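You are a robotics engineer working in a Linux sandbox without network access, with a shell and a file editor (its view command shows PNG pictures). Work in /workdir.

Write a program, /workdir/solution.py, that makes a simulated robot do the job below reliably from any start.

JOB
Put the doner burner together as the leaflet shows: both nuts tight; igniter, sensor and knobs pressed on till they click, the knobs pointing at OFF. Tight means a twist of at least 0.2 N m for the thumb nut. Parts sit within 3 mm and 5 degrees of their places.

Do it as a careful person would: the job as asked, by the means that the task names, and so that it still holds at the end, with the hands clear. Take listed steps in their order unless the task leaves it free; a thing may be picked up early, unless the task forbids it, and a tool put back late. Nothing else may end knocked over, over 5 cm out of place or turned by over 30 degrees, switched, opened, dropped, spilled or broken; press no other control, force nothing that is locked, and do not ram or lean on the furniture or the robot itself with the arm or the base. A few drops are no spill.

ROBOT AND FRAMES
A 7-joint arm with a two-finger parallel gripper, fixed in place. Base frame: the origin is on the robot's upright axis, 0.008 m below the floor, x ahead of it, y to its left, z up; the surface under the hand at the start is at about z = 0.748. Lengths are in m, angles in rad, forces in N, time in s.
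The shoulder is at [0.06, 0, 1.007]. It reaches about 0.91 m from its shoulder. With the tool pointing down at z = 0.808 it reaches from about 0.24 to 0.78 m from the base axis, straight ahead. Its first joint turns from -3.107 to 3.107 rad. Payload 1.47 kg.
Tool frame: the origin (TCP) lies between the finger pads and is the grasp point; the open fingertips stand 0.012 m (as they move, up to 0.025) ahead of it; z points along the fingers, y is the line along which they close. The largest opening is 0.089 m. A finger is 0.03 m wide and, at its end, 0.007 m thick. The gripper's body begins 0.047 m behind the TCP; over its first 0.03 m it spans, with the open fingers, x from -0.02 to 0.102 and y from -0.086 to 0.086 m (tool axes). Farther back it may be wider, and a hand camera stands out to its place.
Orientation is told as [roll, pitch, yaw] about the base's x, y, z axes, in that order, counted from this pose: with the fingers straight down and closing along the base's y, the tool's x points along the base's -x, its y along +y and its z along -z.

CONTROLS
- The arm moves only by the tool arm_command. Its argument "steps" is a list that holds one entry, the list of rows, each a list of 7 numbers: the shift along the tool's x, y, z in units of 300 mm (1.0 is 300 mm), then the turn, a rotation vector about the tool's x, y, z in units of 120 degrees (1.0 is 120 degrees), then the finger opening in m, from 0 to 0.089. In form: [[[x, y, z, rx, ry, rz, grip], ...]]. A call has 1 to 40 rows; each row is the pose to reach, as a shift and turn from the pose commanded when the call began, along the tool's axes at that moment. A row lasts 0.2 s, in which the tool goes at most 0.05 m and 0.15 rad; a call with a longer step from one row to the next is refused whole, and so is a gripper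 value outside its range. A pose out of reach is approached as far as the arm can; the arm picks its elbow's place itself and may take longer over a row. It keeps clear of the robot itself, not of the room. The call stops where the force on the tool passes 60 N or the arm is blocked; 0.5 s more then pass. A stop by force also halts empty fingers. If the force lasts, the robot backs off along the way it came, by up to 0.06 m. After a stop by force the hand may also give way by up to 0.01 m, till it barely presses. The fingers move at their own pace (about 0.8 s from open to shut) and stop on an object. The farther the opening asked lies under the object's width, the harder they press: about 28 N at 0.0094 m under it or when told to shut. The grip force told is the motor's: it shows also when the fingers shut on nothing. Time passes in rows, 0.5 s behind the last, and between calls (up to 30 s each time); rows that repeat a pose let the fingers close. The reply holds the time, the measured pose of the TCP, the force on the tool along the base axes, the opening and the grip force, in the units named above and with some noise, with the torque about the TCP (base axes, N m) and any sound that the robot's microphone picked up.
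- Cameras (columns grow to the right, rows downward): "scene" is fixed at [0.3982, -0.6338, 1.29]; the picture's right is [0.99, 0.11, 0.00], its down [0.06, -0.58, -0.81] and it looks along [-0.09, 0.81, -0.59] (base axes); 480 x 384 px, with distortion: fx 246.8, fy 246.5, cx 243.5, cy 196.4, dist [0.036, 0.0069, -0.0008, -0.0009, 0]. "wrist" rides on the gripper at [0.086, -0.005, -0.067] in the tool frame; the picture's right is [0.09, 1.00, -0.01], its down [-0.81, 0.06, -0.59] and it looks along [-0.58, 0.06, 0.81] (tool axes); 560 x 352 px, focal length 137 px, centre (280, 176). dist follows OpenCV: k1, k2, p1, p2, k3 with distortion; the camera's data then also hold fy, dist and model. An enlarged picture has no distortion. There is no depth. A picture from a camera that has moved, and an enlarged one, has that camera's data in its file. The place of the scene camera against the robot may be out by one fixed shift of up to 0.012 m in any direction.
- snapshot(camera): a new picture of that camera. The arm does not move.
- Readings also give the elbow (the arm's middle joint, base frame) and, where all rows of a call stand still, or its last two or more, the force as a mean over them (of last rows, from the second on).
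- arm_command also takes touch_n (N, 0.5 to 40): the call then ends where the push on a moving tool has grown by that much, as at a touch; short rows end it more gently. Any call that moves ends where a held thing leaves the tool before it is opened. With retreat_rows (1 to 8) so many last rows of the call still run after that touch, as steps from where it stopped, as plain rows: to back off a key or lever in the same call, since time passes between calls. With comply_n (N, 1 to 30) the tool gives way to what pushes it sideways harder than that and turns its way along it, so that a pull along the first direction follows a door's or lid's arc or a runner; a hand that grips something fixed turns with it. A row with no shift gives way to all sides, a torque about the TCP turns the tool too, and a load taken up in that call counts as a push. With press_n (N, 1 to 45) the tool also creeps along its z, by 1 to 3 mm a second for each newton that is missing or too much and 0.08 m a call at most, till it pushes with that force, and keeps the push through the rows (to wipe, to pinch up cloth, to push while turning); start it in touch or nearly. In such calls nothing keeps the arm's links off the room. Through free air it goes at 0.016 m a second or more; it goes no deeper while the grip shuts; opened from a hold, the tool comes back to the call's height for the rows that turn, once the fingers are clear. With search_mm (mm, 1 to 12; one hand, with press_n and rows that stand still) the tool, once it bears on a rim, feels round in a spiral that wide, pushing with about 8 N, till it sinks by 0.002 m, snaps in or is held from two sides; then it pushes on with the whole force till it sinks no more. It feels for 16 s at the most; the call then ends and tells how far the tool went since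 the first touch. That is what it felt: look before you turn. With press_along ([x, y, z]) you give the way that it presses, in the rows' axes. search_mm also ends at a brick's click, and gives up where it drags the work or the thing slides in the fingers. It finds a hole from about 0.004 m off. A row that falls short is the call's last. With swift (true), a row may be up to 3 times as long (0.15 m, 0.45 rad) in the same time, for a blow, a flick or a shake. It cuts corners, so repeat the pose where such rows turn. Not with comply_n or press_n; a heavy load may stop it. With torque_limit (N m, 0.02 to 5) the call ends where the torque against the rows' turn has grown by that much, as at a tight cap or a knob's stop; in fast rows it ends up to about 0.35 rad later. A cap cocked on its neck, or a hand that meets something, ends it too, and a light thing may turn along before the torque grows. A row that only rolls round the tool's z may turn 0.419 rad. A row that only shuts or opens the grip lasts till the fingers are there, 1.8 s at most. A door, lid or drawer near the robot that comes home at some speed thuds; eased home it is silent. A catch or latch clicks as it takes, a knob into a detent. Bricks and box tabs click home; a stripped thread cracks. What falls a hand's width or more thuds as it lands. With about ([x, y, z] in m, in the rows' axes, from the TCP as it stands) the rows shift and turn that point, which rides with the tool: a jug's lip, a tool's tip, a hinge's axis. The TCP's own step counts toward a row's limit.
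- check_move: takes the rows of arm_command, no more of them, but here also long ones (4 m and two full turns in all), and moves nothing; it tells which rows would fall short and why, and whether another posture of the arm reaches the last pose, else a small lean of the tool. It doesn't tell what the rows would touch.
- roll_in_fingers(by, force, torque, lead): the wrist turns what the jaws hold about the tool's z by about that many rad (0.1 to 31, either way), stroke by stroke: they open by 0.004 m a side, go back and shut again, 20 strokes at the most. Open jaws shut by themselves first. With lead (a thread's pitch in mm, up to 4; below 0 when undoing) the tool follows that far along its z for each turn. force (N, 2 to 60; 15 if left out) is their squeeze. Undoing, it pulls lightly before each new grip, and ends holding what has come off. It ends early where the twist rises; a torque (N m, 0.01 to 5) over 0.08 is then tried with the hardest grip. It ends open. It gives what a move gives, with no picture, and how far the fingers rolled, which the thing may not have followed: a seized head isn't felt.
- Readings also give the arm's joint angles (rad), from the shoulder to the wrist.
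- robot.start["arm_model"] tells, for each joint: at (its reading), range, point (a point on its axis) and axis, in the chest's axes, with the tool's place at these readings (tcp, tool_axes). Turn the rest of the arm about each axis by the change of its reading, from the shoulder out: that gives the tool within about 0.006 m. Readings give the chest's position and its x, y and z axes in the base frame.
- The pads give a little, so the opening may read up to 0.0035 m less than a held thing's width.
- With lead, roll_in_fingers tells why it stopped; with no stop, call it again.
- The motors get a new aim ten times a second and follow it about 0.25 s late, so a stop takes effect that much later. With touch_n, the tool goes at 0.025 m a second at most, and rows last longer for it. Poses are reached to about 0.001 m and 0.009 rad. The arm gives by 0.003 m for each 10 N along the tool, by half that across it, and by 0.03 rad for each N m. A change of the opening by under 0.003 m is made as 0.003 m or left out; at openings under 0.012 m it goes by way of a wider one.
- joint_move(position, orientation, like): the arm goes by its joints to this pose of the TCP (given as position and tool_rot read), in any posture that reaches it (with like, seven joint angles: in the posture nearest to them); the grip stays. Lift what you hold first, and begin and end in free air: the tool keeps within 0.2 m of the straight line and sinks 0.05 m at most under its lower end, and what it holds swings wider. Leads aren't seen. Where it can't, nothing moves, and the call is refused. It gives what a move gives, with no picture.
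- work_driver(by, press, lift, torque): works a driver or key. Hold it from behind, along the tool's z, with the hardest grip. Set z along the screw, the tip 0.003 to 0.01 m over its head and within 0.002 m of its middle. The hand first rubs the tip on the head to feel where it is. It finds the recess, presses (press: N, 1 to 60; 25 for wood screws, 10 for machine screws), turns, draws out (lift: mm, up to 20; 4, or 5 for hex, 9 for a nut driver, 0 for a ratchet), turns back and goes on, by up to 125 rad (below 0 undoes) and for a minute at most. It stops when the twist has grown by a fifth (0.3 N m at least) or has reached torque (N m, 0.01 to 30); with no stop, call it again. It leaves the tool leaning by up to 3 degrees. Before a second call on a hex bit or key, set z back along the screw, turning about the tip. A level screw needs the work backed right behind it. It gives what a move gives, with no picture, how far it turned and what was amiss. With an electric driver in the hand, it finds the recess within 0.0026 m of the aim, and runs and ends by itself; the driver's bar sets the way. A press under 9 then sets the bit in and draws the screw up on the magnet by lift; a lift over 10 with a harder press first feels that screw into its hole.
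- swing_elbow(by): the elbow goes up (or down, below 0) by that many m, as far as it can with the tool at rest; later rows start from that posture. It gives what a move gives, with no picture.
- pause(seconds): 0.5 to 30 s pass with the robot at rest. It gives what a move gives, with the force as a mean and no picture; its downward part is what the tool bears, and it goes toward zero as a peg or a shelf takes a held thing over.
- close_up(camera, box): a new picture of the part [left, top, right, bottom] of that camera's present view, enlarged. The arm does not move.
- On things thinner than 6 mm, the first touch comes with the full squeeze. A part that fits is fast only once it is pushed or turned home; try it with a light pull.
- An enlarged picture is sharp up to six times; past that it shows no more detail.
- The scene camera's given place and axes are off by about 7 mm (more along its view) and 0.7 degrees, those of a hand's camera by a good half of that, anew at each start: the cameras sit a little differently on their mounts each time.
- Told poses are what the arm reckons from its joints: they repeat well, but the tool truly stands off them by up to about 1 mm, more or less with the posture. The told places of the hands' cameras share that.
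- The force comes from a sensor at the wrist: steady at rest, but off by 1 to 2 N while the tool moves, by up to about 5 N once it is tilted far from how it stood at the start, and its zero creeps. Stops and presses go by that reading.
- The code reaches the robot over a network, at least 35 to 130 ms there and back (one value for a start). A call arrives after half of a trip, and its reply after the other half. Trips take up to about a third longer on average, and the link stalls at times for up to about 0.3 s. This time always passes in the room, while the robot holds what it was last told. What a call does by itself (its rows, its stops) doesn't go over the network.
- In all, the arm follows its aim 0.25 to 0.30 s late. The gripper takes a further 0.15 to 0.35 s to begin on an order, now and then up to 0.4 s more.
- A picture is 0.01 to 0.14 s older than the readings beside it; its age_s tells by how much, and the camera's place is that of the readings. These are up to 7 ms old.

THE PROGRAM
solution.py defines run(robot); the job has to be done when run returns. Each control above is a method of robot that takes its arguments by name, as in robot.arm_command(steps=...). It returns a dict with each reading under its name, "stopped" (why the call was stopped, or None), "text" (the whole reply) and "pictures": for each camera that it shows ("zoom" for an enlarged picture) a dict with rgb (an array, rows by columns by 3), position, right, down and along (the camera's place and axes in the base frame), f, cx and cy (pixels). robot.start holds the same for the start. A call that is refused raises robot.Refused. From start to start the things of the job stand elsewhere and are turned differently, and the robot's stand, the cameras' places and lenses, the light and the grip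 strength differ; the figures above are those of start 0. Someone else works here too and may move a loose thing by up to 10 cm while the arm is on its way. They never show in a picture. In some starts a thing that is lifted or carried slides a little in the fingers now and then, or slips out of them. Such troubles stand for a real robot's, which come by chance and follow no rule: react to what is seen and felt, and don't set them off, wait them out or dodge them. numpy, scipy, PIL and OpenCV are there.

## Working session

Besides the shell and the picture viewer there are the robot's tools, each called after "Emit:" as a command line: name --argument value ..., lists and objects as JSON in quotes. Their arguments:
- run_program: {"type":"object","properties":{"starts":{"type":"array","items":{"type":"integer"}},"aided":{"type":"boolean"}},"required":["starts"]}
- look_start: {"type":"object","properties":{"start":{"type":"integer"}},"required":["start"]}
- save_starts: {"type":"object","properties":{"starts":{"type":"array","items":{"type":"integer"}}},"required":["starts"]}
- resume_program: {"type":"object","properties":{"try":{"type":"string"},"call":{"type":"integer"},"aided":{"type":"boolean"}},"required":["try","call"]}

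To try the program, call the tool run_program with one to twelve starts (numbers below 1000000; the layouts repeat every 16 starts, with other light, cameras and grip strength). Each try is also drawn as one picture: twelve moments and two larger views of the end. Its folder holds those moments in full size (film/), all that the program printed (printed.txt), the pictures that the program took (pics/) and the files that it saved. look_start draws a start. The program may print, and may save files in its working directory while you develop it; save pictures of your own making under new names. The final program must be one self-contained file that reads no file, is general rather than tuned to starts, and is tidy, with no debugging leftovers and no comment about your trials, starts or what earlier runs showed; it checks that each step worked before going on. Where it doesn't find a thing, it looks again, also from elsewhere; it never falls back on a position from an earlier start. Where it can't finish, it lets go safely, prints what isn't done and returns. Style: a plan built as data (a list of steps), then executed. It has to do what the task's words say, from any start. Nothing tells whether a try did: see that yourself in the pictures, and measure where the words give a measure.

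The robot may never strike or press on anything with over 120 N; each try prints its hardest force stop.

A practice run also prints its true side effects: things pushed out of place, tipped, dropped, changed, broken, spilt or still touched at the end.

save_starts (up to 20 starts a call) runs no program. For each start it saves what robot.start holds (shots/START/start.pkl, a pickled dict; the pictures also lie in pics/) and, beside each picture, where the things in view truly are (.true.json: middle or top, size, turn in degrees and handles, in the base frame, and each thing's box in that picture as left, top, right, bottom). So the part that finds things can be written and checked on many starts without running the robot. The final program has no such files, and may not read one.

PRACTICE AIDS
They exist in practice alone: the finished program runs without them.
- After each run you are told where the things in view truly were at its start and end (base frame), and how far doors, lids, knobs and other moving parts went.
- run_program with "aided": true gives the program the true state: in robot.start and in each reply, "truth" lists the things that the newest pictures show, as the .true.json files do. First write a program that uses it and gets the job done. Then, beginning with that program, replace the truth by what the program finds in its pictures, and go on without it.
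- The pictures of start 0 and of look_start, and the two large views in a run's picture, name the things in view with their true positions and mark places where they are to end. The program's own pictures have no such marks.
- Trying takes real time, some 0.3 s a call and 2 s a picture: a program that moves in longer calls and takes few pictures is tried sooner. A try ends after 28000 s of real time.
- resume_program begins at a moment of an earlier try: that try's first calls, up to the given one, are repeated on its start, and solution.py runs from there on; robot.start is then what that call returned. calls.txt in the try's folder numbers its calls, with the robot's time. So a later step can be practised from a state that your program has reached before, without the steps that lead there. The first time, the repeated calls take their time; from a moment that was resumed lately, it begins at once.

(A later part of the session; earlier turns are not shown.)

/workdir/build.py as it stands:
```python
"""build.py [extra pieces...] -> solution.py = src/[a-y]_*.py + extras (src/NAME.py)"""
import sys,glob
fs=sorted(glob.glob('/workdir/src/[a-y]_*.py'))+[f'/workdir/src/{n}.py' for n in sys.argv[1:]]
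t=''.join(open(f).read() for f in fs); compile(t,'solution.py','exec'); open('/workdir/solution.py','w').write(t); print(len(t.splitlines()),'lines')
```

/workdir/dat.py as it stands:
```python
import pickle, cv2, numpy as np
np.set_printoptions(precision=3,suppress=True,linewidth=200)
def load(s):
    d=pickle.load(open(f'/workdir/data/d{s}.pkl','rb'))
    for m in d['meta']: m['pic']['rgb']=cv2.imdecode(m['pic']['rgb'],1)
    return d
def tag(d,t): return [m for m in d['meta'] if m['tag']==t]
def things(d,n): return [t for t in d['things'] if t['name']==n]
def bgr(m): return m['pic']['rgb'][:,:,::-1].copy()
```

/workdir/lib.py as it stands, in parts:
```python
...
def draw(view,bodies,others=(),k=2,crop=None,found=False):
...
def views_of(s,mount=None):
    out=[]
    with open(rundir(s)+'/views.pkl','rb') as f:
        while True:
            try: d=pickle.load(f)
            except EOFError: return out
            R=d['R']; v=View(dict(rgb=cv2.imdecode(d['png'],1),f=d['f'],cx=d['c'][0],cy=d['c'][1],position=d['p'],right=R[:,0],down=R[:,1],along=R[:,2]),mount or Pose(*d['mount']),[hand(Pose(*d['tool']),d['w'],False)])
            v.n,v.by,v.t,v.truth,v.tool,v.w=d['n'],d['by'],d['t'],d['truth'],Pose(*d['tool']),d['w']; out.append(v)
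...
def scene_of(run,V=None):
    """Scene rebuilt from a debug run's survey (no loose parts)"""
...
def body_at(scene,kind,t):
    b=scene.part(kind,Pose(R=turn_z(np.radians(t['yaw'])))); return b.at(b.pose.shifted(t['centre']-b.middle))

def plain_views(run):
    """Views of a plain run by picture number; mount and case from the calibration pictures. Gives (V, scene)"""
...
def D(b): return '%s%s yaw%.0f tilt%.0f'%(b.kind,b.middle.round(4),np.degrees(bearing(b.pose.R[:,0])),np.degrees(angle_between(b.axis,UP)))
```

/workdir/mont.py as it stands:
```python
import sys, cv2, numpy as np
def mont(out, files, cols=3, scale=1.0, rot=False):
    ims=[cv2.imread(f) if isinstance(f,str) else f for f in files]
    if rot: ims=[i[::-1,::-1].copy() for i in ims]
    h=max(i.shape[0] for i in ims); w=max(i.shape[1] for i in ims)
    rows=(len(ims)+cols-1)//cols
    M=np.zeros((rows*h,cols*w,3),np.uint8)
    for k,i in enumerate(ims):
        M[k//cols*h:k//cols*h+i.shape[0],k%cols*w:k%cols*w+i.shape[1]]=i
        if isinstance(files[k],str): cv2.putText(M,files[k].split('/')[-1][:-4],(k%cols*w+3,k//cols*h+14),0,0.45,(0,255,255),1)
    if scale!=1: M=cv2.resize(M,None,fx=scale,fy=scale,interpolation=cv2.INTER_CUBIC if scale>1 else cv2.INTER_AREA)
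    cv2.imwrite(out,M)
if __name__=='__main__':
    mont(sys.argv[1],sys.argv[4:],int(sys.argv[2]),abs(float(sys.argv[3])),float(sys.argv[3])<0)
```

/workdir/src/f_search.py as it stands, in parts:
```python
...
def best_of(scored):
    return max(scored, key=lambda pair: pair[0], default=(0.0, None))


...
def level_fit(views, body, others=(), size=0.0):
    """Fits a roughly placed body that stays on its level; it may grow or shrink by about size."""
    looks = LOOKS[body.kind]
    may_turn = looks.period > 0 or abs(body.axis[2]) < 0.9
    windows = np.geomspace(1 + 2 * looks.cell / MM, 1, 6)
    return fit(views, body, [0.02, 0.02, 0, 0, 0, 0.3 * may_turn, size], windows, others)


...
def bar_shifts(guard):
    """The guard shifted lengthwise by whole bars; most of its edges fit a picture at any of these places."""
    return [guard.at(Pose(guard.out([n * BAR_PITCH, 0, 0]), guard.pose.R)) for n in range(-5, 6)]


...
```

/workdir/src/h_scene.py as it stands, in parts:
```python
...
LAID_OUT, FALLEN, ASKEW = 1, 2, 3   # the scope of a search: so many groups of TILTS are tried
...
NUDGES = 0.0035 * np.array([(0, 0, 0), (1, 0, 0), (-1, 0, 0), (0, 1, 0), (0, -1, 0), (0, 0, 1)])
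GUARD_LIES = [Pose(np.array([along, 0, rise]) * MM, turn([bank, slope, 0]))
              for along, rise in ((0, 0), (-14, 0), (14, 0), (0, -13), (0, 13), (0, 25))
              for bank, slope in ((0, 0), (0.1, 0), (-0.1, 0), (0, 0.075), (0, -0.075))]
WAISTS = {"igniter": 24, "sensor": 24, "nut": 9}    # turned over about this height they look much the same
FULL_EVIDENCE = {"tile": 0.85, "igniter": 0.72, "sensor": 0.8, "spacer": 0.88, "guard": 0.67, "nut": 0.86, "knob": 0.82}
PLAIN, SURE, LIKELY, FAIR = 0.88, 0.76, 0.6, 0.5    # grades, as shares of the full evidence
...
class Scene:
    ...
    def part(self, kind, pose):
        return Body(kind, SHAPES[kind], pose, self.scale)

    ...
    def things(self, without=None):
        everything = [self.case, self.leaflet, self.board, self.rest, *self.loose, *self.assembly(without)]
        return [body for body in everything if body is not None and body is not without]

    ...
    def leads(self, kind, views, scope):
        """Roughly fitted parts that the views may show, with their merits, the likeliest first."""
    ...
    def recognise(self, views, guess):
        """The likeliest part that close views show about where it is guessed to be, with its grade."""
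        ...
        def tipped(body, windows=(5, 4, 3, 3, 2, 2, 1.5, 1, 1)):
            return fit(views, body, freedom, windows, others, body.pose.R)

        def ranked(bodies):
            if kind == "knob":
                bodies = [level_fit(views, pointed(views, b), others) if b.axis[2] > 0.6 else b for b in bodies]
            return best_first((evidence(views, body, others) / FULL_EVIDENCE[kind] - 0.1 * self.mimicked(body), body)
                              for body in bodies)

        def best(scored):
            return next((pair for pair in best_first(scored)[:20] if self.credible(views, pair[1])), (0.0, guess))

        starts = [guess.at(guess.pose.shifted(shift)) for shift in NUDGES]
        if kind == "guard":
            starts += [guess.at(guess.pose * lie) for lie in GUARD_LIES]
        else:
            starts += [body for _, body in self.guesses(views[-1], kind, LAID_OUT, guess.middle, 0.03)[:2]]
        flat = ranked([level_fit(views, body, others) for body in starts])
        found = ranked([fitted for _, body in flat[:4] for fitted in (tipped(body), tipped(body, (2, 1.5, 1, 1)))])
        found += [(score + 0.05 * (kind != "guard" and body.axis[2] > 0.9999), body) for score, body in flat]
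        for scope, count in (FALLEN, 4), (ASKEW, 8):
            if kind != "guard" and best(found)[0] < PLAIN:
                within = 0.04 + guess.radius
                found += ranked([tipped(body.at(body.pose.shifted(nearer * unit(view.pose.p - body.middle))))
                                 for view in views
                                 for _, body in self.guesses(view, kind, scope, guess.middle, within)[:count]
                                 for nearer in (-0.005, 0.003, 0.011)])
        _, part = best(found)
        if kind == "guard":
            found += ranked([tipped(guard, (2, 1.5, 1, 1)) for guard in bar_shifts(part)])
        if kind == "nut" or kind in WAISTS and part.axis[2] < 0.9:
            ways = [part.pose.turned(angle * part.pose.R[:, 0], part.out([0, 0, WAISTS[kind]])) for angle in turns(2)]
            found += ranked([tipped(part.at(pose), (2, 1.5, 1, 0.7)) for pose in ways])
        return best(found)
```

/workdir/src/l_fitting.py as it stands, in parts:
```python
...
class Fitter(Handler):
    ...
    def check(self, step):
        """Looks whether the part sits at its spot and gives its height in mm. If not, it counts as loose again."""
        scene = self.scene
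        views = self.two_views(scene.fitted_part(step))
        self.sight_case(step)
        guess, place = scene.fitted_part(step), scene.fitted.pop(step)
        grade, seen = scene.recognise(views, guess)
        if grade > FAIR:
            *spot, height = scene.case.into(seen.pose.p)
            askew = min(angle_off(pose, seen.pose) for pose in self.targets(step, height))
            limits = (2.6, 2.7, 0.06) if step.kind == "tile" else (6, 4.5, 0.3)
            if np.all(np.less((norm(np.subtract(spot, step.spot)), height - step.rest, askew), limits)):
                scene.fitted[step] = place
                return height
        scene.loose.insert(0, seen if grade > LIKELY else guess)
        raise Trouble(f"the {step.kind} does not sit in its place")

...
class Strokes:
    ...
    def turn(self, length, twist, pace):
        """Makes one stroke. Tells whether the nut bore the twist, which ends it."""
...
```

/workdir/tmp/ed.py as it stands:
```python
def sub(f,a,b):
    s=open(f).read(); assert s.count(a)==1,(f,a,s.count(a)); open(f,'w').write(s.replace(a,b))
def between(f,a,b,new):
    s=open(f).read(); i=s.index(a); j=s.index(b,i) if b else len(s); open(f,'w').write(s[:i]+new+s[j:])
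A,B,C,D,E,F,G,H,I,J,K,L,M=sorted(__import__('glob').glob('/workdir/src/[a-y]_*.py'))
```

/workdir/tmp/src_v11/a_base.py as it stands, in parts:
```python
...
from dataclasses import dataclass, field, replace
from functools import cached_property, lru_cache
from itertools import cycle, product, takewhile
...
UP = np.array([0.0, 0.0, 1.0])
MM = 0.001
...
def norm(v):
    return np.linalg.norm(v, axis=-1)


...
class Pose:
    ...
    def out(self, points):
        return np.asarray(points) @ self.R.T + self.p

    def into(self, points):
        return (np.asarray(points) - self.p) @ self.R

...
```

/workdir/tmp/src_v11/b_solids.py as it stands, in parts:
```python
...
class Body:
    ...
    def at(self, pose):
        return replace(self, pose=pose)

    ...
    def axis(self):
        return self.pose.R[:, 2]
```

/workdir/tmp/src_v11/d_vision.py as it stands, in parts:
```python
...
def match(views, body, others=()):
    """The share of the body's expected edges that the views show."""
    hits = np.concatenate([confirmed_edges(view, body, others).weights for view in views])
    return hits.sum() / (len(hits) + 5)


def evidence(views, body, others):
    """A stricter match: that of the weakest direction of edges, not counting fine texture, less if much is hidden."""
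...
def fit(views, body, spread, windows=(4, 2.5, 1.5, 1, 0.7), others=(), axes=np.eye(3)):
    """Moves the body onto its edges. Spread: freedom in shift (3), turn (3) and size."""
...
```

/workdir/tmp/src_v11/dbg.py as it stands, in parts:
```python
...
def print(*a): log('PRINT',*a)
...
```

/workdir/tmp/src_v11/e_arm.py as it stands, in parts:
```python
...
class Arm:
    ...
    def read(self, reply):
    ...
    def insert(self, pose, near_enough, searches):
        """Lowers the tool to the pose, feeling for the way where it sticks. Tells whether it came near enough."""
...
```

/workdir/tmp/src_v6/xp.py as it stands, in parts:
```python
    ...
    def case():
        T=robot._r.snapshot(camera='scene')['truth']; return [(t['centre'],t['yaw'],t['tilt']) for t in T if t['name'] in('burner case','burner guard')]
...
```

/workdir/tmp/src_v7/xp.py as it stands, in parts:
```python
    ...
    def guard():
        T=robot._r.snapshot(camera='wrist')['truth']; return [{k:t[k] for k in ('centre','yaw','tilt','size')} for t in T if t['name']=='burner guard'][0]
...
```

```bash
cd /workdir && sed -i 's/^from functools import cached_property, lru_cache$/from functools import cached_property, lru_cache, partial/' src/a_base.py && sed -n '/def seating(self/,/def check(self/p' src/l_fitting.py && cat > tmp/g319b.py <<'E'
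import sys; sys.path.insert(0,'/workdir')
from lib import *
np.set_printoptions(precision=4)
V,sc=plain_views('048_start319'); print(D(sc.case),sc.scale)
true=body_at(sc,'guard',dict(yaw=-94,centre=np.array([0.54,-0.052,0.754])))
def al(b): return '%.1f'%(true.into(b.middle)[0])
for name,W in ('survey',sc.S),('round',[V[564]]):
    t=time.time()
    for m,g in sc.leads('guard',W,2): print(name,'%.2f'%m,D(g),al(g),'%.1fs'%(time.time()-t))
for ns in (558,561),(567,570):
    W=[V[n] for n in ns]
    for k in (-4,-2,0,2,3):
        t=time.time()
        g,b=sc.recognise(W,bar_shifts(true)[5+k])
        print(ns,k,al(b),'grade %.2f'%g,D(b),'%.1fs'%(time.time()-t))
W=[V[603],V[607]]
guess=sc.part('guard',Pose(sc.case.out([0,35,22]),sc.case.pose.R))
g,b=sc.recognise(W,guess); print('check %.2f'%g,sc.case.into(b.pose.p),D(b))
E
time python3 tmp/g319b.py
```

```text
    def seating(self, step, held, width, obstacles, strict=True, like=None):
        """The cost and the tool pose for putting a part so held into its place; like is a pose to keep close to."""
        rise = (step.mouth - step.rest + 6) * MM
        more_tilt, slack = (0, 0) if strict else (0.03, 0.002)
        most_tilt = 0.11 * (step.kind in ("tile", "guard")) + more_tilt
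        options = [(cost + 0.5 * angle_off(tool, like or tool), tool)
                   for cost, tool in seatings(held, self.targets(step, step.rest), rise, most_tilt)]
        return least_crowded(options, width, obstacles, slack)

    def seat(self, step, like=None):
        """The tool pose at which the held part rests in its place."""
        scene = self.scene
        _, tool = self.seating(step, self.held, self.held_width, scene.obstacles(), strict=False, like=like)
        if not tool:
            raise Trouble(f"the {step.kind} sits badly in the fingers")
        lowest = self.carried(tool)[0].bottom
        return tool.shifted(UP * max(scene.case.out([0, 0, step.rest])[2] - lowest, 0))

    def fetch(self, step):
        """Takes the step's part in a hold in which it fits, shifting or righting it first if there is none."""
        holds = [hold for hold in HOLDS[step.kind] if np.isfinite(hold.spare)]
        for _ in range(5):
            part = self.locate(step.kind)
            obstacles = self.scene.obstacles(part)
            grasp = best_grasp(part, holds, obstacles,
                               lambda held, width: self.seating(step, held, width, obstacles)[0],
                               most_slant=0.55 if step.kind == "tile" else MOST_LEAN)
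            if grasp:
                return self.pick(part, grasp)
            self.shift(part)
        raise Trouble(f"the {step.kind} cannot be held so that it fits")

    def hover(self, step, tool_of):
        """Goes over the step's spot and measures the case there; tool_of() gives the pose that is aimed at."""
        for _ in range(3):
            self.fly_over(tool_of(), OVER_CASE)
            if self.sight_case(step):
                return
        raise Trouble("the case cannot be made out")

    def put_in(self, step):
        """Carries the held part to its spot, lowers it in and lets it go."""
        arm, scene = self.arm, self.scene
        depth, near_enough = (np.array([step.mouth, step.caught]) - step.rest) * scene.scale * MM
        for searches in (0, 1, 2) if step.kind == "tile" else (2, 2):
            seat = partial(self.seat, step, like=self.seat(step))
            self.hover(step, seat)
            self.sight_held()
            tool = seat()
            if angle_off(tool, arm.aim) > 0.5:
                self.fly_over(tool, OVER_CASE)
            arm.settle(tool.shifted(UP * (depth + 0.006)))
            if arm.insert(tool, near_enough, searches) and self.holding():
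                left_at = self.let_go().pose
                place = min(self.targets(step, step.rest), key=lambda pose: angle_off(pose, left_at))
                scene.fitted[step] = scene.case.pose.inverse() * place
                return
        raise Trouble(f"the {step.kind} does not go in")

    def check(self, step):
case[ 0.7017 -0.0672  0.7794] yaw-80 tilt0 0.9731814720417693
survey 0.72 guard[ 0.541  -0.0512  0.7535] yaw86 tilt0 -0.9 9.9s
survey 0.22 guard[ 0.7358 -0.0624  0.7995] yaw101 tilt0 -3.4 9.9s
round 0.75 guard[ 0.5407 -0.0512  0.7535] yaw86 tilt0 -0.8 2.5s
round 0.30 guard[ 0.5457 -0.1041  0.7995] yaw87 tilt0 53.0 2.5s
(558, 561) -4 -0.4 grade 1.20 guard[ 0.5406 -0.0516  0.7534] yaw-94 tilt0 3.0s
(558, 561) -2 -0.4 grade 1.19 guard[ 0.5406 -0.0516  0.7534] yaw-94 tilt0 3.1s
(558, 561) 0 -0.4 grade 1.19 guard[ 0.5406 -0.0516  0.7534] yaw-94 tilt0 2.9s
(558, 561) 2 -0.4 grade 1.19 guard[ 0.5406 -0.0516  0.7534] yaw-94 tilt0 2.8s
(558, 561) 3 -0.4 grade 1.19 guard[ 0.5406 -0.0516  0.7534] yaw-94 tilt0 2.7s
(567, 570) -4 -0.3 grade 1.16 guard[ 0.5406 -0.0518  0.7534] yaw-94 tilt0 2.8s
(567, 570) -2 -0.3 grade 1.16 guard[ 0.5406 -0.0518  0.7534] yaw-94 tilt0 2.9s
(567, 570) 0 -0.3 grade 1.16 guard[ 0.5406 -0.0518  0.7534] yaw-94 tilt0 2.9s
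(567, 570) 2 -0.3 grade 1.16 guard[ 0.5406 -0.0518  0.7534] yaw-94 tilt0 3.0s
(567, 570) 3 -0.3 grade 1.16 guard[ 0.5406 -0.0518  0.7534] yaw-94 tilt0 3.2s
check 0.50 [-2.7332 35.0621 21.505 ] guard[ 0.7321 -0.0463  0.8038] yaw-80 tilt1
real	0m52.108s
user	1m0.328s
sys	0m1.361s
```

```bash
cd /workdir && cat > tmp/g319c.py <<'E'
import sys; sys.path.insert(0,'/workdir')
from lib import *
np.set_printoptions(precision=4)
V,sc=plain_views('048_start319')
W=[V[603],V[607]]
guess=sc.part('guard',Pose(sc.case.out([0,35,22]),sc.case.pose.R))
g,b=sc.recognise(W,guess); print('check %.2f'%g,sc.case.into(b.pose.p),D(b))
cv2.imwrite('tmp/o.png',np.vstack([draw(v,[b],k=2) for v in W]))
others=[x for x in sc.things() if x is not sc.board]
for c in bar_shifts(b):
    r=[]
    for lie in GUARD_LIES:
        d=fit(W,level_fit(W,c.at(c.pose*lie),others),[0.01,0.01,0.01,.3,.3,.2,0],(5,4,3,3,2,2,1.5,1,1),others,c.pose.R)
        r.append((evidence(W,d,others)/FULL_EVIDENCE['guard'],d))
    e,d=best_of(r); print('%.2f'%e,sc.case.into(d.pose.p),D(d))
E
time python3 tmp/g319c.py
```

```text
check 0.50 [-2.7332 35.0621 21.505 ] guard[ 0.7321 -0.0463  0.8038] yaw-80 tilt1
0.54 [-74.2247  35.3375  21.6217] guard[0.7201 0.0225 0.8039] yaw-80 tilt3
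0.69 [-58.716   36.3328  33.2249] guard[0.7238 0.0072 0.8152] yaw-81 tilt6
0.55 [-45.1084  34.0724   8.396 ] guard[ 0.724 -0.006  0.791] yaw-80 tilt2
0.72 [-29.5747  36.8064  33.204 ] guard[ 0.7292 -0.0206  0.8151] yaw-80 tilt5
0.59 [-1.9439 35.2338 25.5703] guard[ 0.7325 -0.0473  0.8077] yaw-80 tilt5
0.51 [-2.7188 35.0699 21.4979] guard[ 0.7321 -0.0463  0.8038] yaw-80 tilt1
0.51 [-2.7187 35.0646 21.4933] guard[ 0.7321 -0.0463  0.8038] yaw-80 tilt1
0.49 [13.53   34.8985 22.8491] guard[ 0.7348 -0.0623  0.8051] yaw-81 tilt6
0.47 [28.2415 34.7036 20.7292] guard[ 0.7372 -0.0764  0.803 ] yaw-81 tilt7
0.41 [59.4823 35.0056 20.9992] guard[ 0.7427 -0.1062  0.8033] yaw-80 tilt5
0.46 [90.2265 34.3379 18.8077] guard[ 0.7474 -0.1354  0.8011] yaw-80 tilt3
real	0m50.508s
user	0m54.028s
sys	0m0.631s
```

View /workdir/tmp/o.png

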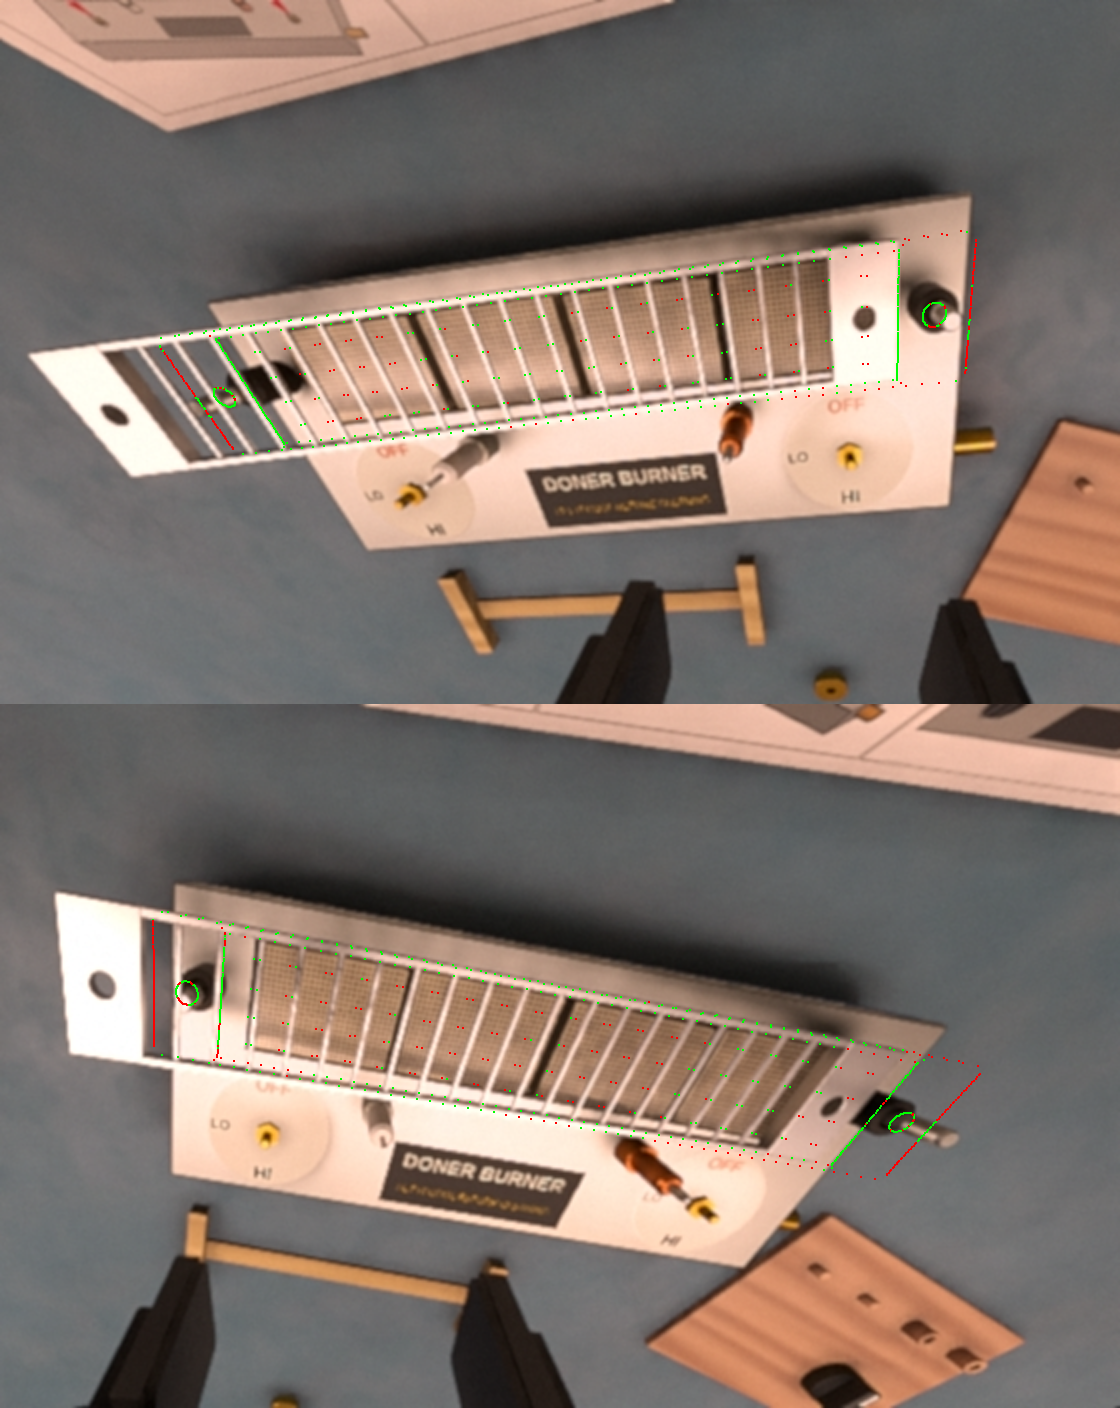

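```bash
cd /workdir && cat src/dbg.py | sed -n 1,78p; grep -h "recognise check" runs/04[14]_*/log.txt | grep guard | head -5
```

```text
# ---- development only
import pickle, time
np.set_printoptions(precision=4,suppress=True,linewidth=200)
_L=open('log.txt','w')
def log(*a): _L.write(' '.join(map(str,a))+'\n'); _L.flush()
_SKIP=('time_s','position','tool_rot','ft_force','ft_torque','grip_width','gripper_force','joint angles','elbow','joints allow','chest','mean force','taken')
_read=Arm.read
def _rd(s,r):
    import sys
    _read(s,r); ex=[l.split('; the commanded')[0].replace('the force on the tool changed by as much as was asked','TOUCH') for l in r['text'].split('\n') if not l.startswith(_SKIP)]
    f=sys._getframe(1); st=[]
    while f and f.f_code.co_name!='run':
        if f.f_code.co_name not in('follow','w','call','move'): st.append(f.f_code.co_name)
        f=f.f_back
    y,l=yaw_and_lean(s.pose.R); q=r['joint angles']
    log('  t%.1f'%r['time_s'],'<'.join(st[:2]),s.pose.p,'y%.2f l%.2f q3 %.2f q7 %.2f'%(y,norm(l),q[2],q[6]),'F',s.force.round(1),'T',s.torque,'w%.1f %.0f'%(s.width*1000,r['gripper_force']),*ex)
    return r
Arm.read=_rd
VIEWS=[]; TRUTH={}
_cu=Eye.close_up
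def _close(s,*a,**k):
    import sys
    v=_cu(s,*a,**k); v.n=len(VIEWS)
    VIEWS.append(1)
    with open('views.pkl','ab') as f: pickle.dump(dict(n=v.n,by=sys._getframe(1).f_code.co_name,t=s.arm.reply['time_s'],png=cv2.imencode('.png',v.rgb.astype('u1'))[1],f=v.f,c=v.centre+0.5,p=v.told.p,R=v.told.R,mount=(s.mount.p,s.mount.R),tool=(s.arm.pose.p,s.arm.pose.R),w=s.arm.width,truth=TRUTH.get('last')),f)
    return v
Eye.close_up=_close
class Spy:
    def __init__(s,r): s._r=r
    def __getattr__(s,n):
        f=getattr(s._r,n)
        if n not in('close_up','snapshot'): return f
        def w(**k):
            r=f(**k); TRUTH['last']=r.get('truth'); return r
        return w

def print(*a): log('PRINT',*a)
def _d(b):
    return None if b is None else '%s%s yaw%.0f tilt%.0f'%(b.kind,b.middle,np.degrees(bearing(b.pose.R[:,0])),np.degrees(angle_between(b.axis,UP)))
_NM={'tile':'burner tile','spacer':'spacer','nut':'thumb nut','knob':'gas knob','igniter':'spark igniter','sensor':'flame sensor','guard':'burner guard','case':'burner case'}
def _t(b):
    T=[t for t in TRUTH.get('last') or [] if t['name']==_NM.get(b.kind)]
    if not T: return ''
    t=min(T,key=lambda t:norm(t['centre']-b.middle)); return 'TRUE d%s yaw%d tilt%d'%(((t['centre']-b.middle)*1000).round(1),t['yaw'],t['tilt'])
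_match=match
def match(views,body,others=()):
    import sys
    m=_match(views,body,others); f=sys._getframe(1)
    if f.f_code.co_name[0]!='<' and f.f_code.co_name not in('merit','recognise'): log('    match',f.f_code.co_name,'v%s'%[v.n for v in views][-2:],'%.2f'%m,_d(body),_t(body))
    return m
def _wrap(cls,name,pre=None,post=None):
    f=getattr(cls,name)
    def w(s,*a,**k):
        if pre: log(*pre(s,*a,**k))
        r=f(s,*a,**k)
        if post: log(*post(s,r,*a,**k))
        return r
    setattr(cls,name,w)
_T0=time.process_time()
_wrap(Fitter,'do',lambda s,st:('STEP',st.name,'cpu%.0f'%(time.process_time()-_T0)))
_wrap(Scene,'recognise',None,lambda s,r,V,g:('  RECOG',{'check':'check'}.get(__import__('sys')._getframe(2).f_code.co_name,'inspect'),'v%s'%[v.n for v in V],_d(g),'->',_d(r[1]),'%.2f'%r[0],_t(r[1])))
_wrap(Fitter,'check',None,lambda s,r,st:('  CHECKED',st.name,'%.1f'%r))
_wrap(Strokes,'turn',None,lambda s,r,l,tw,p:('  TWIST' if tw>0.2 else '  stroke',tw,r,'%.1f'%s.turned))
_wrap(Fitter,'pick',lambda s,p,g:('  PICK',_d(p),'lean%.0f roll%.1f play%.0f'%(np.degrees(angle_between(-UP,g.tool.R[:,2])),roll(g.tool),1000*(g.opening-g.width))))
_wrap(Fitter,'set_down',lambda s,*a:('  SETDOWN',s.held.kind))
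_run=run
def run(robot):
    import traceback
    try: _run(Spy(robot))
    except Exception: log('CRASH',traceback.format_exc())
    log('END')
_wrap(Fitter,'drag',lambda s,p:('PRINT DRAG',_d(p)))
_wrap(Fitter,'sight_rest',None,lambda s,r:('  REST',_d(s.scene.rest),[(t['centre'],t['yaw']) for t in TRUTH.get('last') or [] if t['name']=='guard rest']))
_fl=find_large
def find_large(kind,*a):
    t=time.process_time(); r=_fl(kind,*a); log('  LARGE','%.2f'%r[0],_d(r[1]),'%.1fs'%(time.process_time()-t)); return r
```

```bash
cd /workdir && for k in guard tile spacer nut knob igniter sensor; do echo -n "$k check: "; grep -h "RECOG check" runs/03[5-9]_*/log.txt runs/04*_*/log.txt | grep "> $k" | python3 -c "
import sys,re
g=sorted(float(re.search(r'-> .*? tilt\d+ (\S+)',l)[1]) for l in sys.stdin); print(len(g),g[:14],'med',g[len(g)//2])"; done; echo -n "guard inspect: "; grep -h "RECOG inspect" runs/03[5-9]_*/log.txt runs/04*_*/log.txt | grep "> guard" | python3 -c "
import sys,re
g=sorted((float(re.search(r'-> .*? tilt(\d+) (\S+)',l)[2]),re.search(r'-> .*? tilt(\d+) (\S+)',l)[1]) for l in sys.stdin); print(len(g),g[:70],'med',g[len(g)//2])"
```

```text
guard check: 52 [0.82, 0.83, 0.84, 0.85, 0.86, 0.86, 0.89, 0.9, 0.9, 0.9, 0.9, 0.9, 0.91, 0.91] med 0.93
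tile check: 213 [0.64, 0.74, 0.79, 0.8, 0.8, 0.82, 0.85, 0.87, 0.87, 0.88, 0.88, 0.88, 0.89, 0.89] med 0.98
spacer check: 102 [0.88, 0.91, 0.91, 0.93, 0.95, 0.96, 0.97, 0.97, 0.98, 0.98, 0.98, 0.99, 1.0, 1.0] med 1.05
nut check: 204 [0.68, 0.76, 0.78, 0.82, 0.84, 0.86, 0.87, 0.88, 0.9, 0.9, 0.9, 0.9, 0.9, 0.9] med 0.96
knob check: 102 [0.79, 0.95, 0.95, 0.98, 0.98, 0.99, 1.0, 1.01, 1.02, 1.03, 1.04, 1.04, 1.05, 1.05] med 1.12
igniter check: 52 [0.92, 1.03, 1.04, 1.04, 1.05, 1.06, 1.09, 1.09, 1.09, 1.1, 1.1, 1.11, 1.11, 1.12] med 1.15
sensor check: 52 [1.0, 1.02, 1.04, 1.04, 1.04, 1.04, 1.04, 1.05, 1.05, 1.05, 1.05, 1.05, 1.06, 1.06] med 1.09
guard inspect: 80 [(0.15, '3'), (0.79, '1'), (0.89, '6'), (0.95, '0'), (0.97, '4'), (0.97, '4'), (1.01, '0'), (1.03, '1'), (1.03, '4'), (1.04, '0'), (1.05, '0'), (1.05, '0'), (1.05, '0'), (1.06, '6'), (1.07, '0'), (1.08, '0'), (1.08, '0'), (1.09, '4'), (1.1, '0'), (1.1, '3'), (1.1, '3'), (1.1, '6'), (1.12, '0'), (1.12, '3'), (1.12, '4'), (1.12, '6'), (1.12, '6'), (1.13, '0'), (1.13, '0'), (1.13, '0'), (1.13, '0'), (1.13, '4'), (1.14, '0'), (1.14, '3'), (1.14, '3'), (1.14, '4'), (1.16, '0'), (1.16, '0'), (1.16, '4'), (1.16, '6'), (1.17, '0'), (1.17, '0'), (1.17, '3'), (1.17, '4'), (1.18, '0'), (1.18, '0'), (1.18, '3'), (1.18, '4'), (1.18, '6'), (1.18, '9'), (1.19, '0'), (1.19, '4'), (1.19, '4'), (1.2, '0'), (1.2, '0'), (1.2, '0'), (1.2, '4'), (1.2, '6'), (1.2, '6'), (1.2, '6'), (1.21, '0'), (1.21, '0'), (1.21, '0'), (1.22, '0'), (1.22, '0'), (1.22, '0'), (1.22, '0'), (1.22, '0'), (1.22, '0'), (1.22, '0')] med (1.17, '0')
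```

```bash
cd /workdir && python3 - <<'E'
exec(open('/workdir/tmp/ed.py').read())
between(H,'GUARD_LIES = [','WAISTS =','''GUARD_LIES = [Pose(rise * MM * UP, turn([bank, slope, 0])) for rise in (0, -13, 13, 25)
              for bank, slope in ((0, 0), (0.1, 0), (-0.1, 0), (0, 0.075), (0, -0.075))]
''')
sub(H,'''        def best(scored):
''','''        def refined(bodies):
            flat = ranked([level_fit(views, body, others) for body in bodies])
            free = ranked([fitted for _, body in flat[:4] for fitted in (tipped(body), tipped(body, (2, 1.5, 1, 1)))])
            return free + [(score + 0.05 * (kind != "guard" and body.axis[2] > 0.9999), body) for score, body in flat]

        def best(scored):
''')
between(H,'''        flat = ranked([level_fit(views, body, others) for body in starts])''','''        for scope, count in (FALLEN''','''        found = refined(starts)
''')
sub(H,'''        _, part = best(found)
        if kind == "guard":
            found += ranked([tipped(guard, (2, 1.5, 1, 1)) for guard in bar_shifts(part)])
''','''        grade, part = best(found)
        if kind == "guard":
            lies = GUARD_LIES if grade < SURE else [Pose()]
            found += refined([guard.at(guard.pose * lie) for guard in bar_shifts(part) for lie in lies])
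''')
sub(L,'''        if grade > FAIR:
''','''        if grade > (LIKELY if step.kind == "guard" else FAIR):
''')
E
time python3 tmp/g319b.py
cat > tmp/greg.py <<'E'
import sys,re; sys.path.insert(0,'/workdir')
from lib import *
np.set_printoptions(precision=4)
for f in sorted(sum((glob.glob(f'/workdir/runs/{r}_*/log.txt') for r in sys.argv[1:]),[])):
    run=f.split('/')[-2]
    L=[re.match(r'\s+RECOG (\w+) v\[(.*?)\] guard\[(.*?)\] yaw(\S+) tilt(\d+) -> guard\[(.*?)\] yaw(\S+) tilt(\d+) (\S+) ?(.*)',l) for l in open(f)]
    L=[m for m in L if m and (float(m[9])<0.86 or int(m[8])>6 or norm(np.array(m[3].split(),float)-np.array(m[6].split(),float))>0.009)]
    if not L: continue
    V=views_of(run); sc=scene_of(run,V)
    for m in L:
        W=[V[int(n)] for n in m[2].split(',')]
        t=time.time(); g,b=sc.recognise(W,body_at(sc,'guard',dict(yaw=float(m[4]),centre=np.array(m[3].split(),float))))
        print(run,m[1],m[2],'old',m[9],'tilt',m[8],m[10],'| new %.2f'%g,'d',((b.middle-np.array(m[6].split(),float))*1000).round(1),D(b).split('] ')[1],'%.0fs'%(time.time()-t),flush=True)
E
ls runs | cut -d_ -f1 | uniq -c | tail -22 | tr '\n' ' '; time python3 tmp/greg.py 03[3-9] 04?
```

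```text
case[ 0.7017 -0.0672  0.7794] yaw-80 tilt0 0.9731814720417693
survey 0.72 guard[ 0.541  -0.0512  0.7535] yaw86 tilt0 -0.9 11.5s
survey 0.22 guard[ 0.7358 -0.0624  0.7995] yaw101 tilt0 -3.4 11.5s
round 0.75 guard[ 0.5407 -0.0512  0.7535] yaw86 tilt0 -0.8 2.7s
round 0.30 guard[ 0.5457 -0.1041  0.7995] yaw87 tilt0 53.0 2.7s
(558, 561) -4 -0.4 grade 1.19 guard[ 0.5406 -0.0516  0.7534] yaw-94 tilt0 17.5s
(558, 561) -2 -0.4 grade 1.19 guard[ 0.5406 -0.0516  0.7534] yaw-94 tilt0 17.3s
(558, 561) 0 -0.4 grade 1.20 guard[ 0.5406 -0.0516  0.7534] yaw-94 tilt0 3.6s
(558, 561) 2 -0.4 grade 1.19 guard[ 0.5406 -0.0516  0.7535] yaw-94 tilt0 3.6s
(558, 561) 3 -0.4 grade 1.19 guard[ 0.5406 -0.0516  0.7534] yaw-94 tilt0 16.5s
(567, 570) -4 -0.3 grade 1.16 guard[ 0.5406 -0.0518  0.7534] yaw-94 tilt0 16.6s
(567, 570) -2 -0.3 grade 1.16 guard[ 0.5406 -0.0518  0.7534] yaw-94 tilt0 17.2s
(567, 570) 0 -0.3 grade 1.16 guard[ 0.5406 -0.0518  0.7534] yaw-94 tilt0 3.5s
(567, 570) 2 -0.2 grade 1.16 guard[ 0.5406 -0.0518  0.7533] yaw-94 tilt0 3.7s
(567, 570) 3 -0.3 grade 1.16 guard[ 0.5406 -0.0518  0.7534] yaw-94 tilt0 17.0s
check 0.72 [-29.5713  36.8215  33.2173] guard[ 0.7292 -0.0206  0.8152] yaw-80 tilt5
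      8 026       1 027       1 028       1 029       1 030       1 031       1 032       2 033       6 034      12 035       1 036      12 037      12 038       4 040       6 041       1 042       1 043      12 044      12 045       1 046      11 047      12 048 034_start79 inspect 115, 116 old 1.09 tilt 15 TRUE d[ 0.2  1.1 -0.1] yaw-82 tilt15 | new 1.09 d [-0. -0.  0.] yaw98 tilt15 4s
034_start79 inspect 118, 119 old 1.17 tilt 15 TRUE d[0.9 1.4 0.6] yaw-81 tilt15 | new 1.18 d [-0. -0.  0.] yaw98 tilt15 4s
034_start79 inspect 121, 122 old 1.11 tilt 15 TRUE d[ 0.3  1.2 -0.2] yaw-78 tilt15 | new 1.11 d [-0. -0. -0.] yaw101 tilt14 4s
034_start79 inspect 124, 125 old 1.15 tilt 15 TRUE d[ 0.9  1.  -0.1] yaw-79 tilt15 | new 1.15 d [-0.  0. -0.] yaw101 tilt15 4s
034_start79 inspect 127, 128 old 1.01 tilt 15 TRUE d[ 0.5  1.5 -0.2] yaw-79 tilt15 | new 1.01 d [-0.  -0.   0.1] yaw101 tilt15 4s
034_start79 inspect 131, 132 old 1.03 tilt 15 TRUE d[ 0.5  1.7 -0.1] yaw-79 tilt15 | new 1.03 d [-0.  0.  0.] yaw101 tilt15 4s
034_start79 inspect 134, 135 old 1.15 tilt 15 TRUE d[ 0.3  1.8 -0.1] yaw-79 tilt15 | new 1.14 d [-0.  0.  0.] yaw101 tilt15 4s
034_start79 inspect 137, 138 old 1.08 tilt 15 TRUE d[ 0.2  0.9 -0.2] yaw-79 tilt15 | new 1.08 d [ 0. -0.  0.] yaw101 tilt15 4s
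034_start79 inspect 140, 141 old 1.10 tilt 15 TRUE d[ 0.6  1.2 -0.1] yaw-79 tilt15 | new 1.10 d [0. 0. 0.] yaw101 tilt15 4s
034_start79 inspect 143, 144 old 1.15 tilt 15 TRUE d[0.2 0.8 0.1] yaw-78 tilt15 | new 1.14 d [0. 0. 0.] yaw101 tilt15 4s
034_start79 inspect 147, 148 old 1.08 tilt 2 TRUE d[0.3 1.  1.3] yaw-78 tilt0 | new 1.18 d [0.1 0.  0.4] yaw102 tilt0 4s
034_start79 check 155, 156 old 0.63 tilt 5 TRUE d[0.4 0.5 3.7] yaw-80 tilt3 | new 0.63 d [ 0.2 -0.   1.5] yaw100 tilt4 20s
034_start80 inspect 116, 117 old 0.33 tilt 7 TRUE d[ 10.1 -28.    1.5] yaw-90 tilt3 | new 0.39 d [ -1.2 -18.1 -14.6] yaw96 tilt3 20s
034_start80 inspect 123, 124 old 0.77 tilt 4 TRUE d[ 1.2 -0.9  7. ] yaw-98 tilt5 | new 0.77 d [ 0. -0. -0.] yaw82 tilt4 4s
034_start80 inspect 126, 127 old 0.30 tilt 9 TRUE d[ 3.7 11.8  6.9] yaw-104 tilt4 | new 0.68 d [ 3.4 12.5  0. ] yaw76 tilt3 21s
034_start81 inspect 109, 110 old 1.15 tilt 17 TRUE d[ 0.4 -0.3  0.5] yaw-85 tilt17 | new 1.15 d [-0.  0.  0.] yaw95 tilt17 4s
034_start81 inspect 112, 113 old 1.09 tilt 17 TRUE d[ 0.4 -0.2  0.3] yaw-85 tilt17 | new 1.08 d [-0. -0. -0.] yaw95 tilt17 4s
034_start81 inspect 115, 116 old 1.17 tilt 17 TRUE d[0.6 0.1 0.5] yaw-85 tilt17 | new 1.17 d [-0.  0. -0.] yaw95 tilt17 4s
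034_start81 inspect 118, 119 old 1.14 tilt 17 TRUE d[ 0.6 -0.6  0.5] yaw-85 tilt17 | new 1.14 d [ 0.   0.1 -0. ] yaw95 tilt17 4s
034_start81 inspect 121, 122 old 1.18 tilt 17 TRUE d[-0.1 -0.4  0.3] yaw-85 tilt17 | new 1.18 d [-0.  0.  0.] yaw95 tilt17 4s
034_start81 inspect 125, 126 old 1.12 tilt 17 TRUE d[ 0.9 -0.2  0.7] yaw-85 tilt17 | new 1.12 d [0. 0. 0.] yaw95 tilt17 4s
034_start81 inspect 128, 129 old 1.09 tilt 17 TRUE d[ 0.1 -0.4  0.1] yaw-85 tilt17 | new 1.07 d [-0. -0. -0.] yaw95 tilt17 4s
034_start81 inspect 131, 132 old 1.11 tilt 17 TRUE d[ 0.2 -0.3  0.4] yaw-85 tilt17 | new 1.10 d [0. 0. 0.] yaw95 tilt17 4s
034_start81 inspect 134, 135 old 1.12 tilt 17 TRUE d[ 0.4 -0.8  0.5] yaw-86 tilt17 | new 1.12 d [ 0. -0.  0.] yaw95 tilt17 4s
034_start81 inspect 137, 138 old 1.12 tilt 17 TRUE d[ 0.7 -0.8  0.6] yaw-86 tilt17 | new 1.12 d [-0. -0. -0.] yaw94 tilt17 4s
034_start81 inspect 141, 142 old 0.92 tilt 17 TRUE d[-0.3 -0.6  0.8] yaw-84 tilt17 | new 0.92 d [-0.1 -0.   0. ] yaw96 tilt17 4s
034_start83 inspect 106, 107 old 1.02 tilt 0 TRUE d[-0.4 -0.6  0.9] yaw94 tilt0 | new 1.02 d [ 0. -0. -0.] yaw94 tilt0 4s
034_start83 inspect 109, 110 old 1.16 tilt 0 TRUE d[ 0.2 -0.   1.2] yaw94 tilt0 | new 1.16 d [0. 0. 0.] yaw94 tilt0 4s
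035_start98 inspect 115, 116 old 1.18 tilt 9  | new 1.18 d [-0. -0.  0.] yaw64 tilt9 4s
037_start108 check 117, 118 old 0.82 tilt 0  | new 0.82 d [ 0.1 -0.2  0.1] yaw95 tilt0 4s
037_start114 inspect 29, 30 old 0.79 tilt 1  | new 0.79 d [ 0.   0.1 -0. ] yaw66 tilt1 4s
037_start116 check 118, 119 old 0.83 tilt 0  | new 0.84 d [ 0. -0. -0.] yaw92 tilt0 4s
037_start118 check 112, 113 old 0.85 tilt 0  | new 0.85 d [0. 0. 0.] yaw100 tilt0 4s
038_start125 inspect 29, 30 old 0.15 tilt 3  | new 0.17 d [ 0.8  0.8 12.1] yaw54 tilt6 20s
044_start310 check 119, 120 old 0.84 tilt 1  | new 0.84 d [0.1 0.  0.1] yaw100 tilt1 4s
real	2m34.295s
user	2m41.038s
sys	0m1.443s

real	4m47.747s
user	5m21.926s
sys	0m1.902s
```

```bash
cd /workdir && python3 build.py && awk 'length>120' solution.py; python3 tmp/unused.py; cp -r src tmp/src_v12; python3 build.py dbg; df -h /workdir | tail -1
```

```text
2125 lines
never loaded: ['_', '__mul__', 'click', 'run', 'screw']
contour unused {'eye', 'step'}
undefined {'reason', 'trouble'}
2203 lines
/dev/vda        252G   14G   68G  17% /
```

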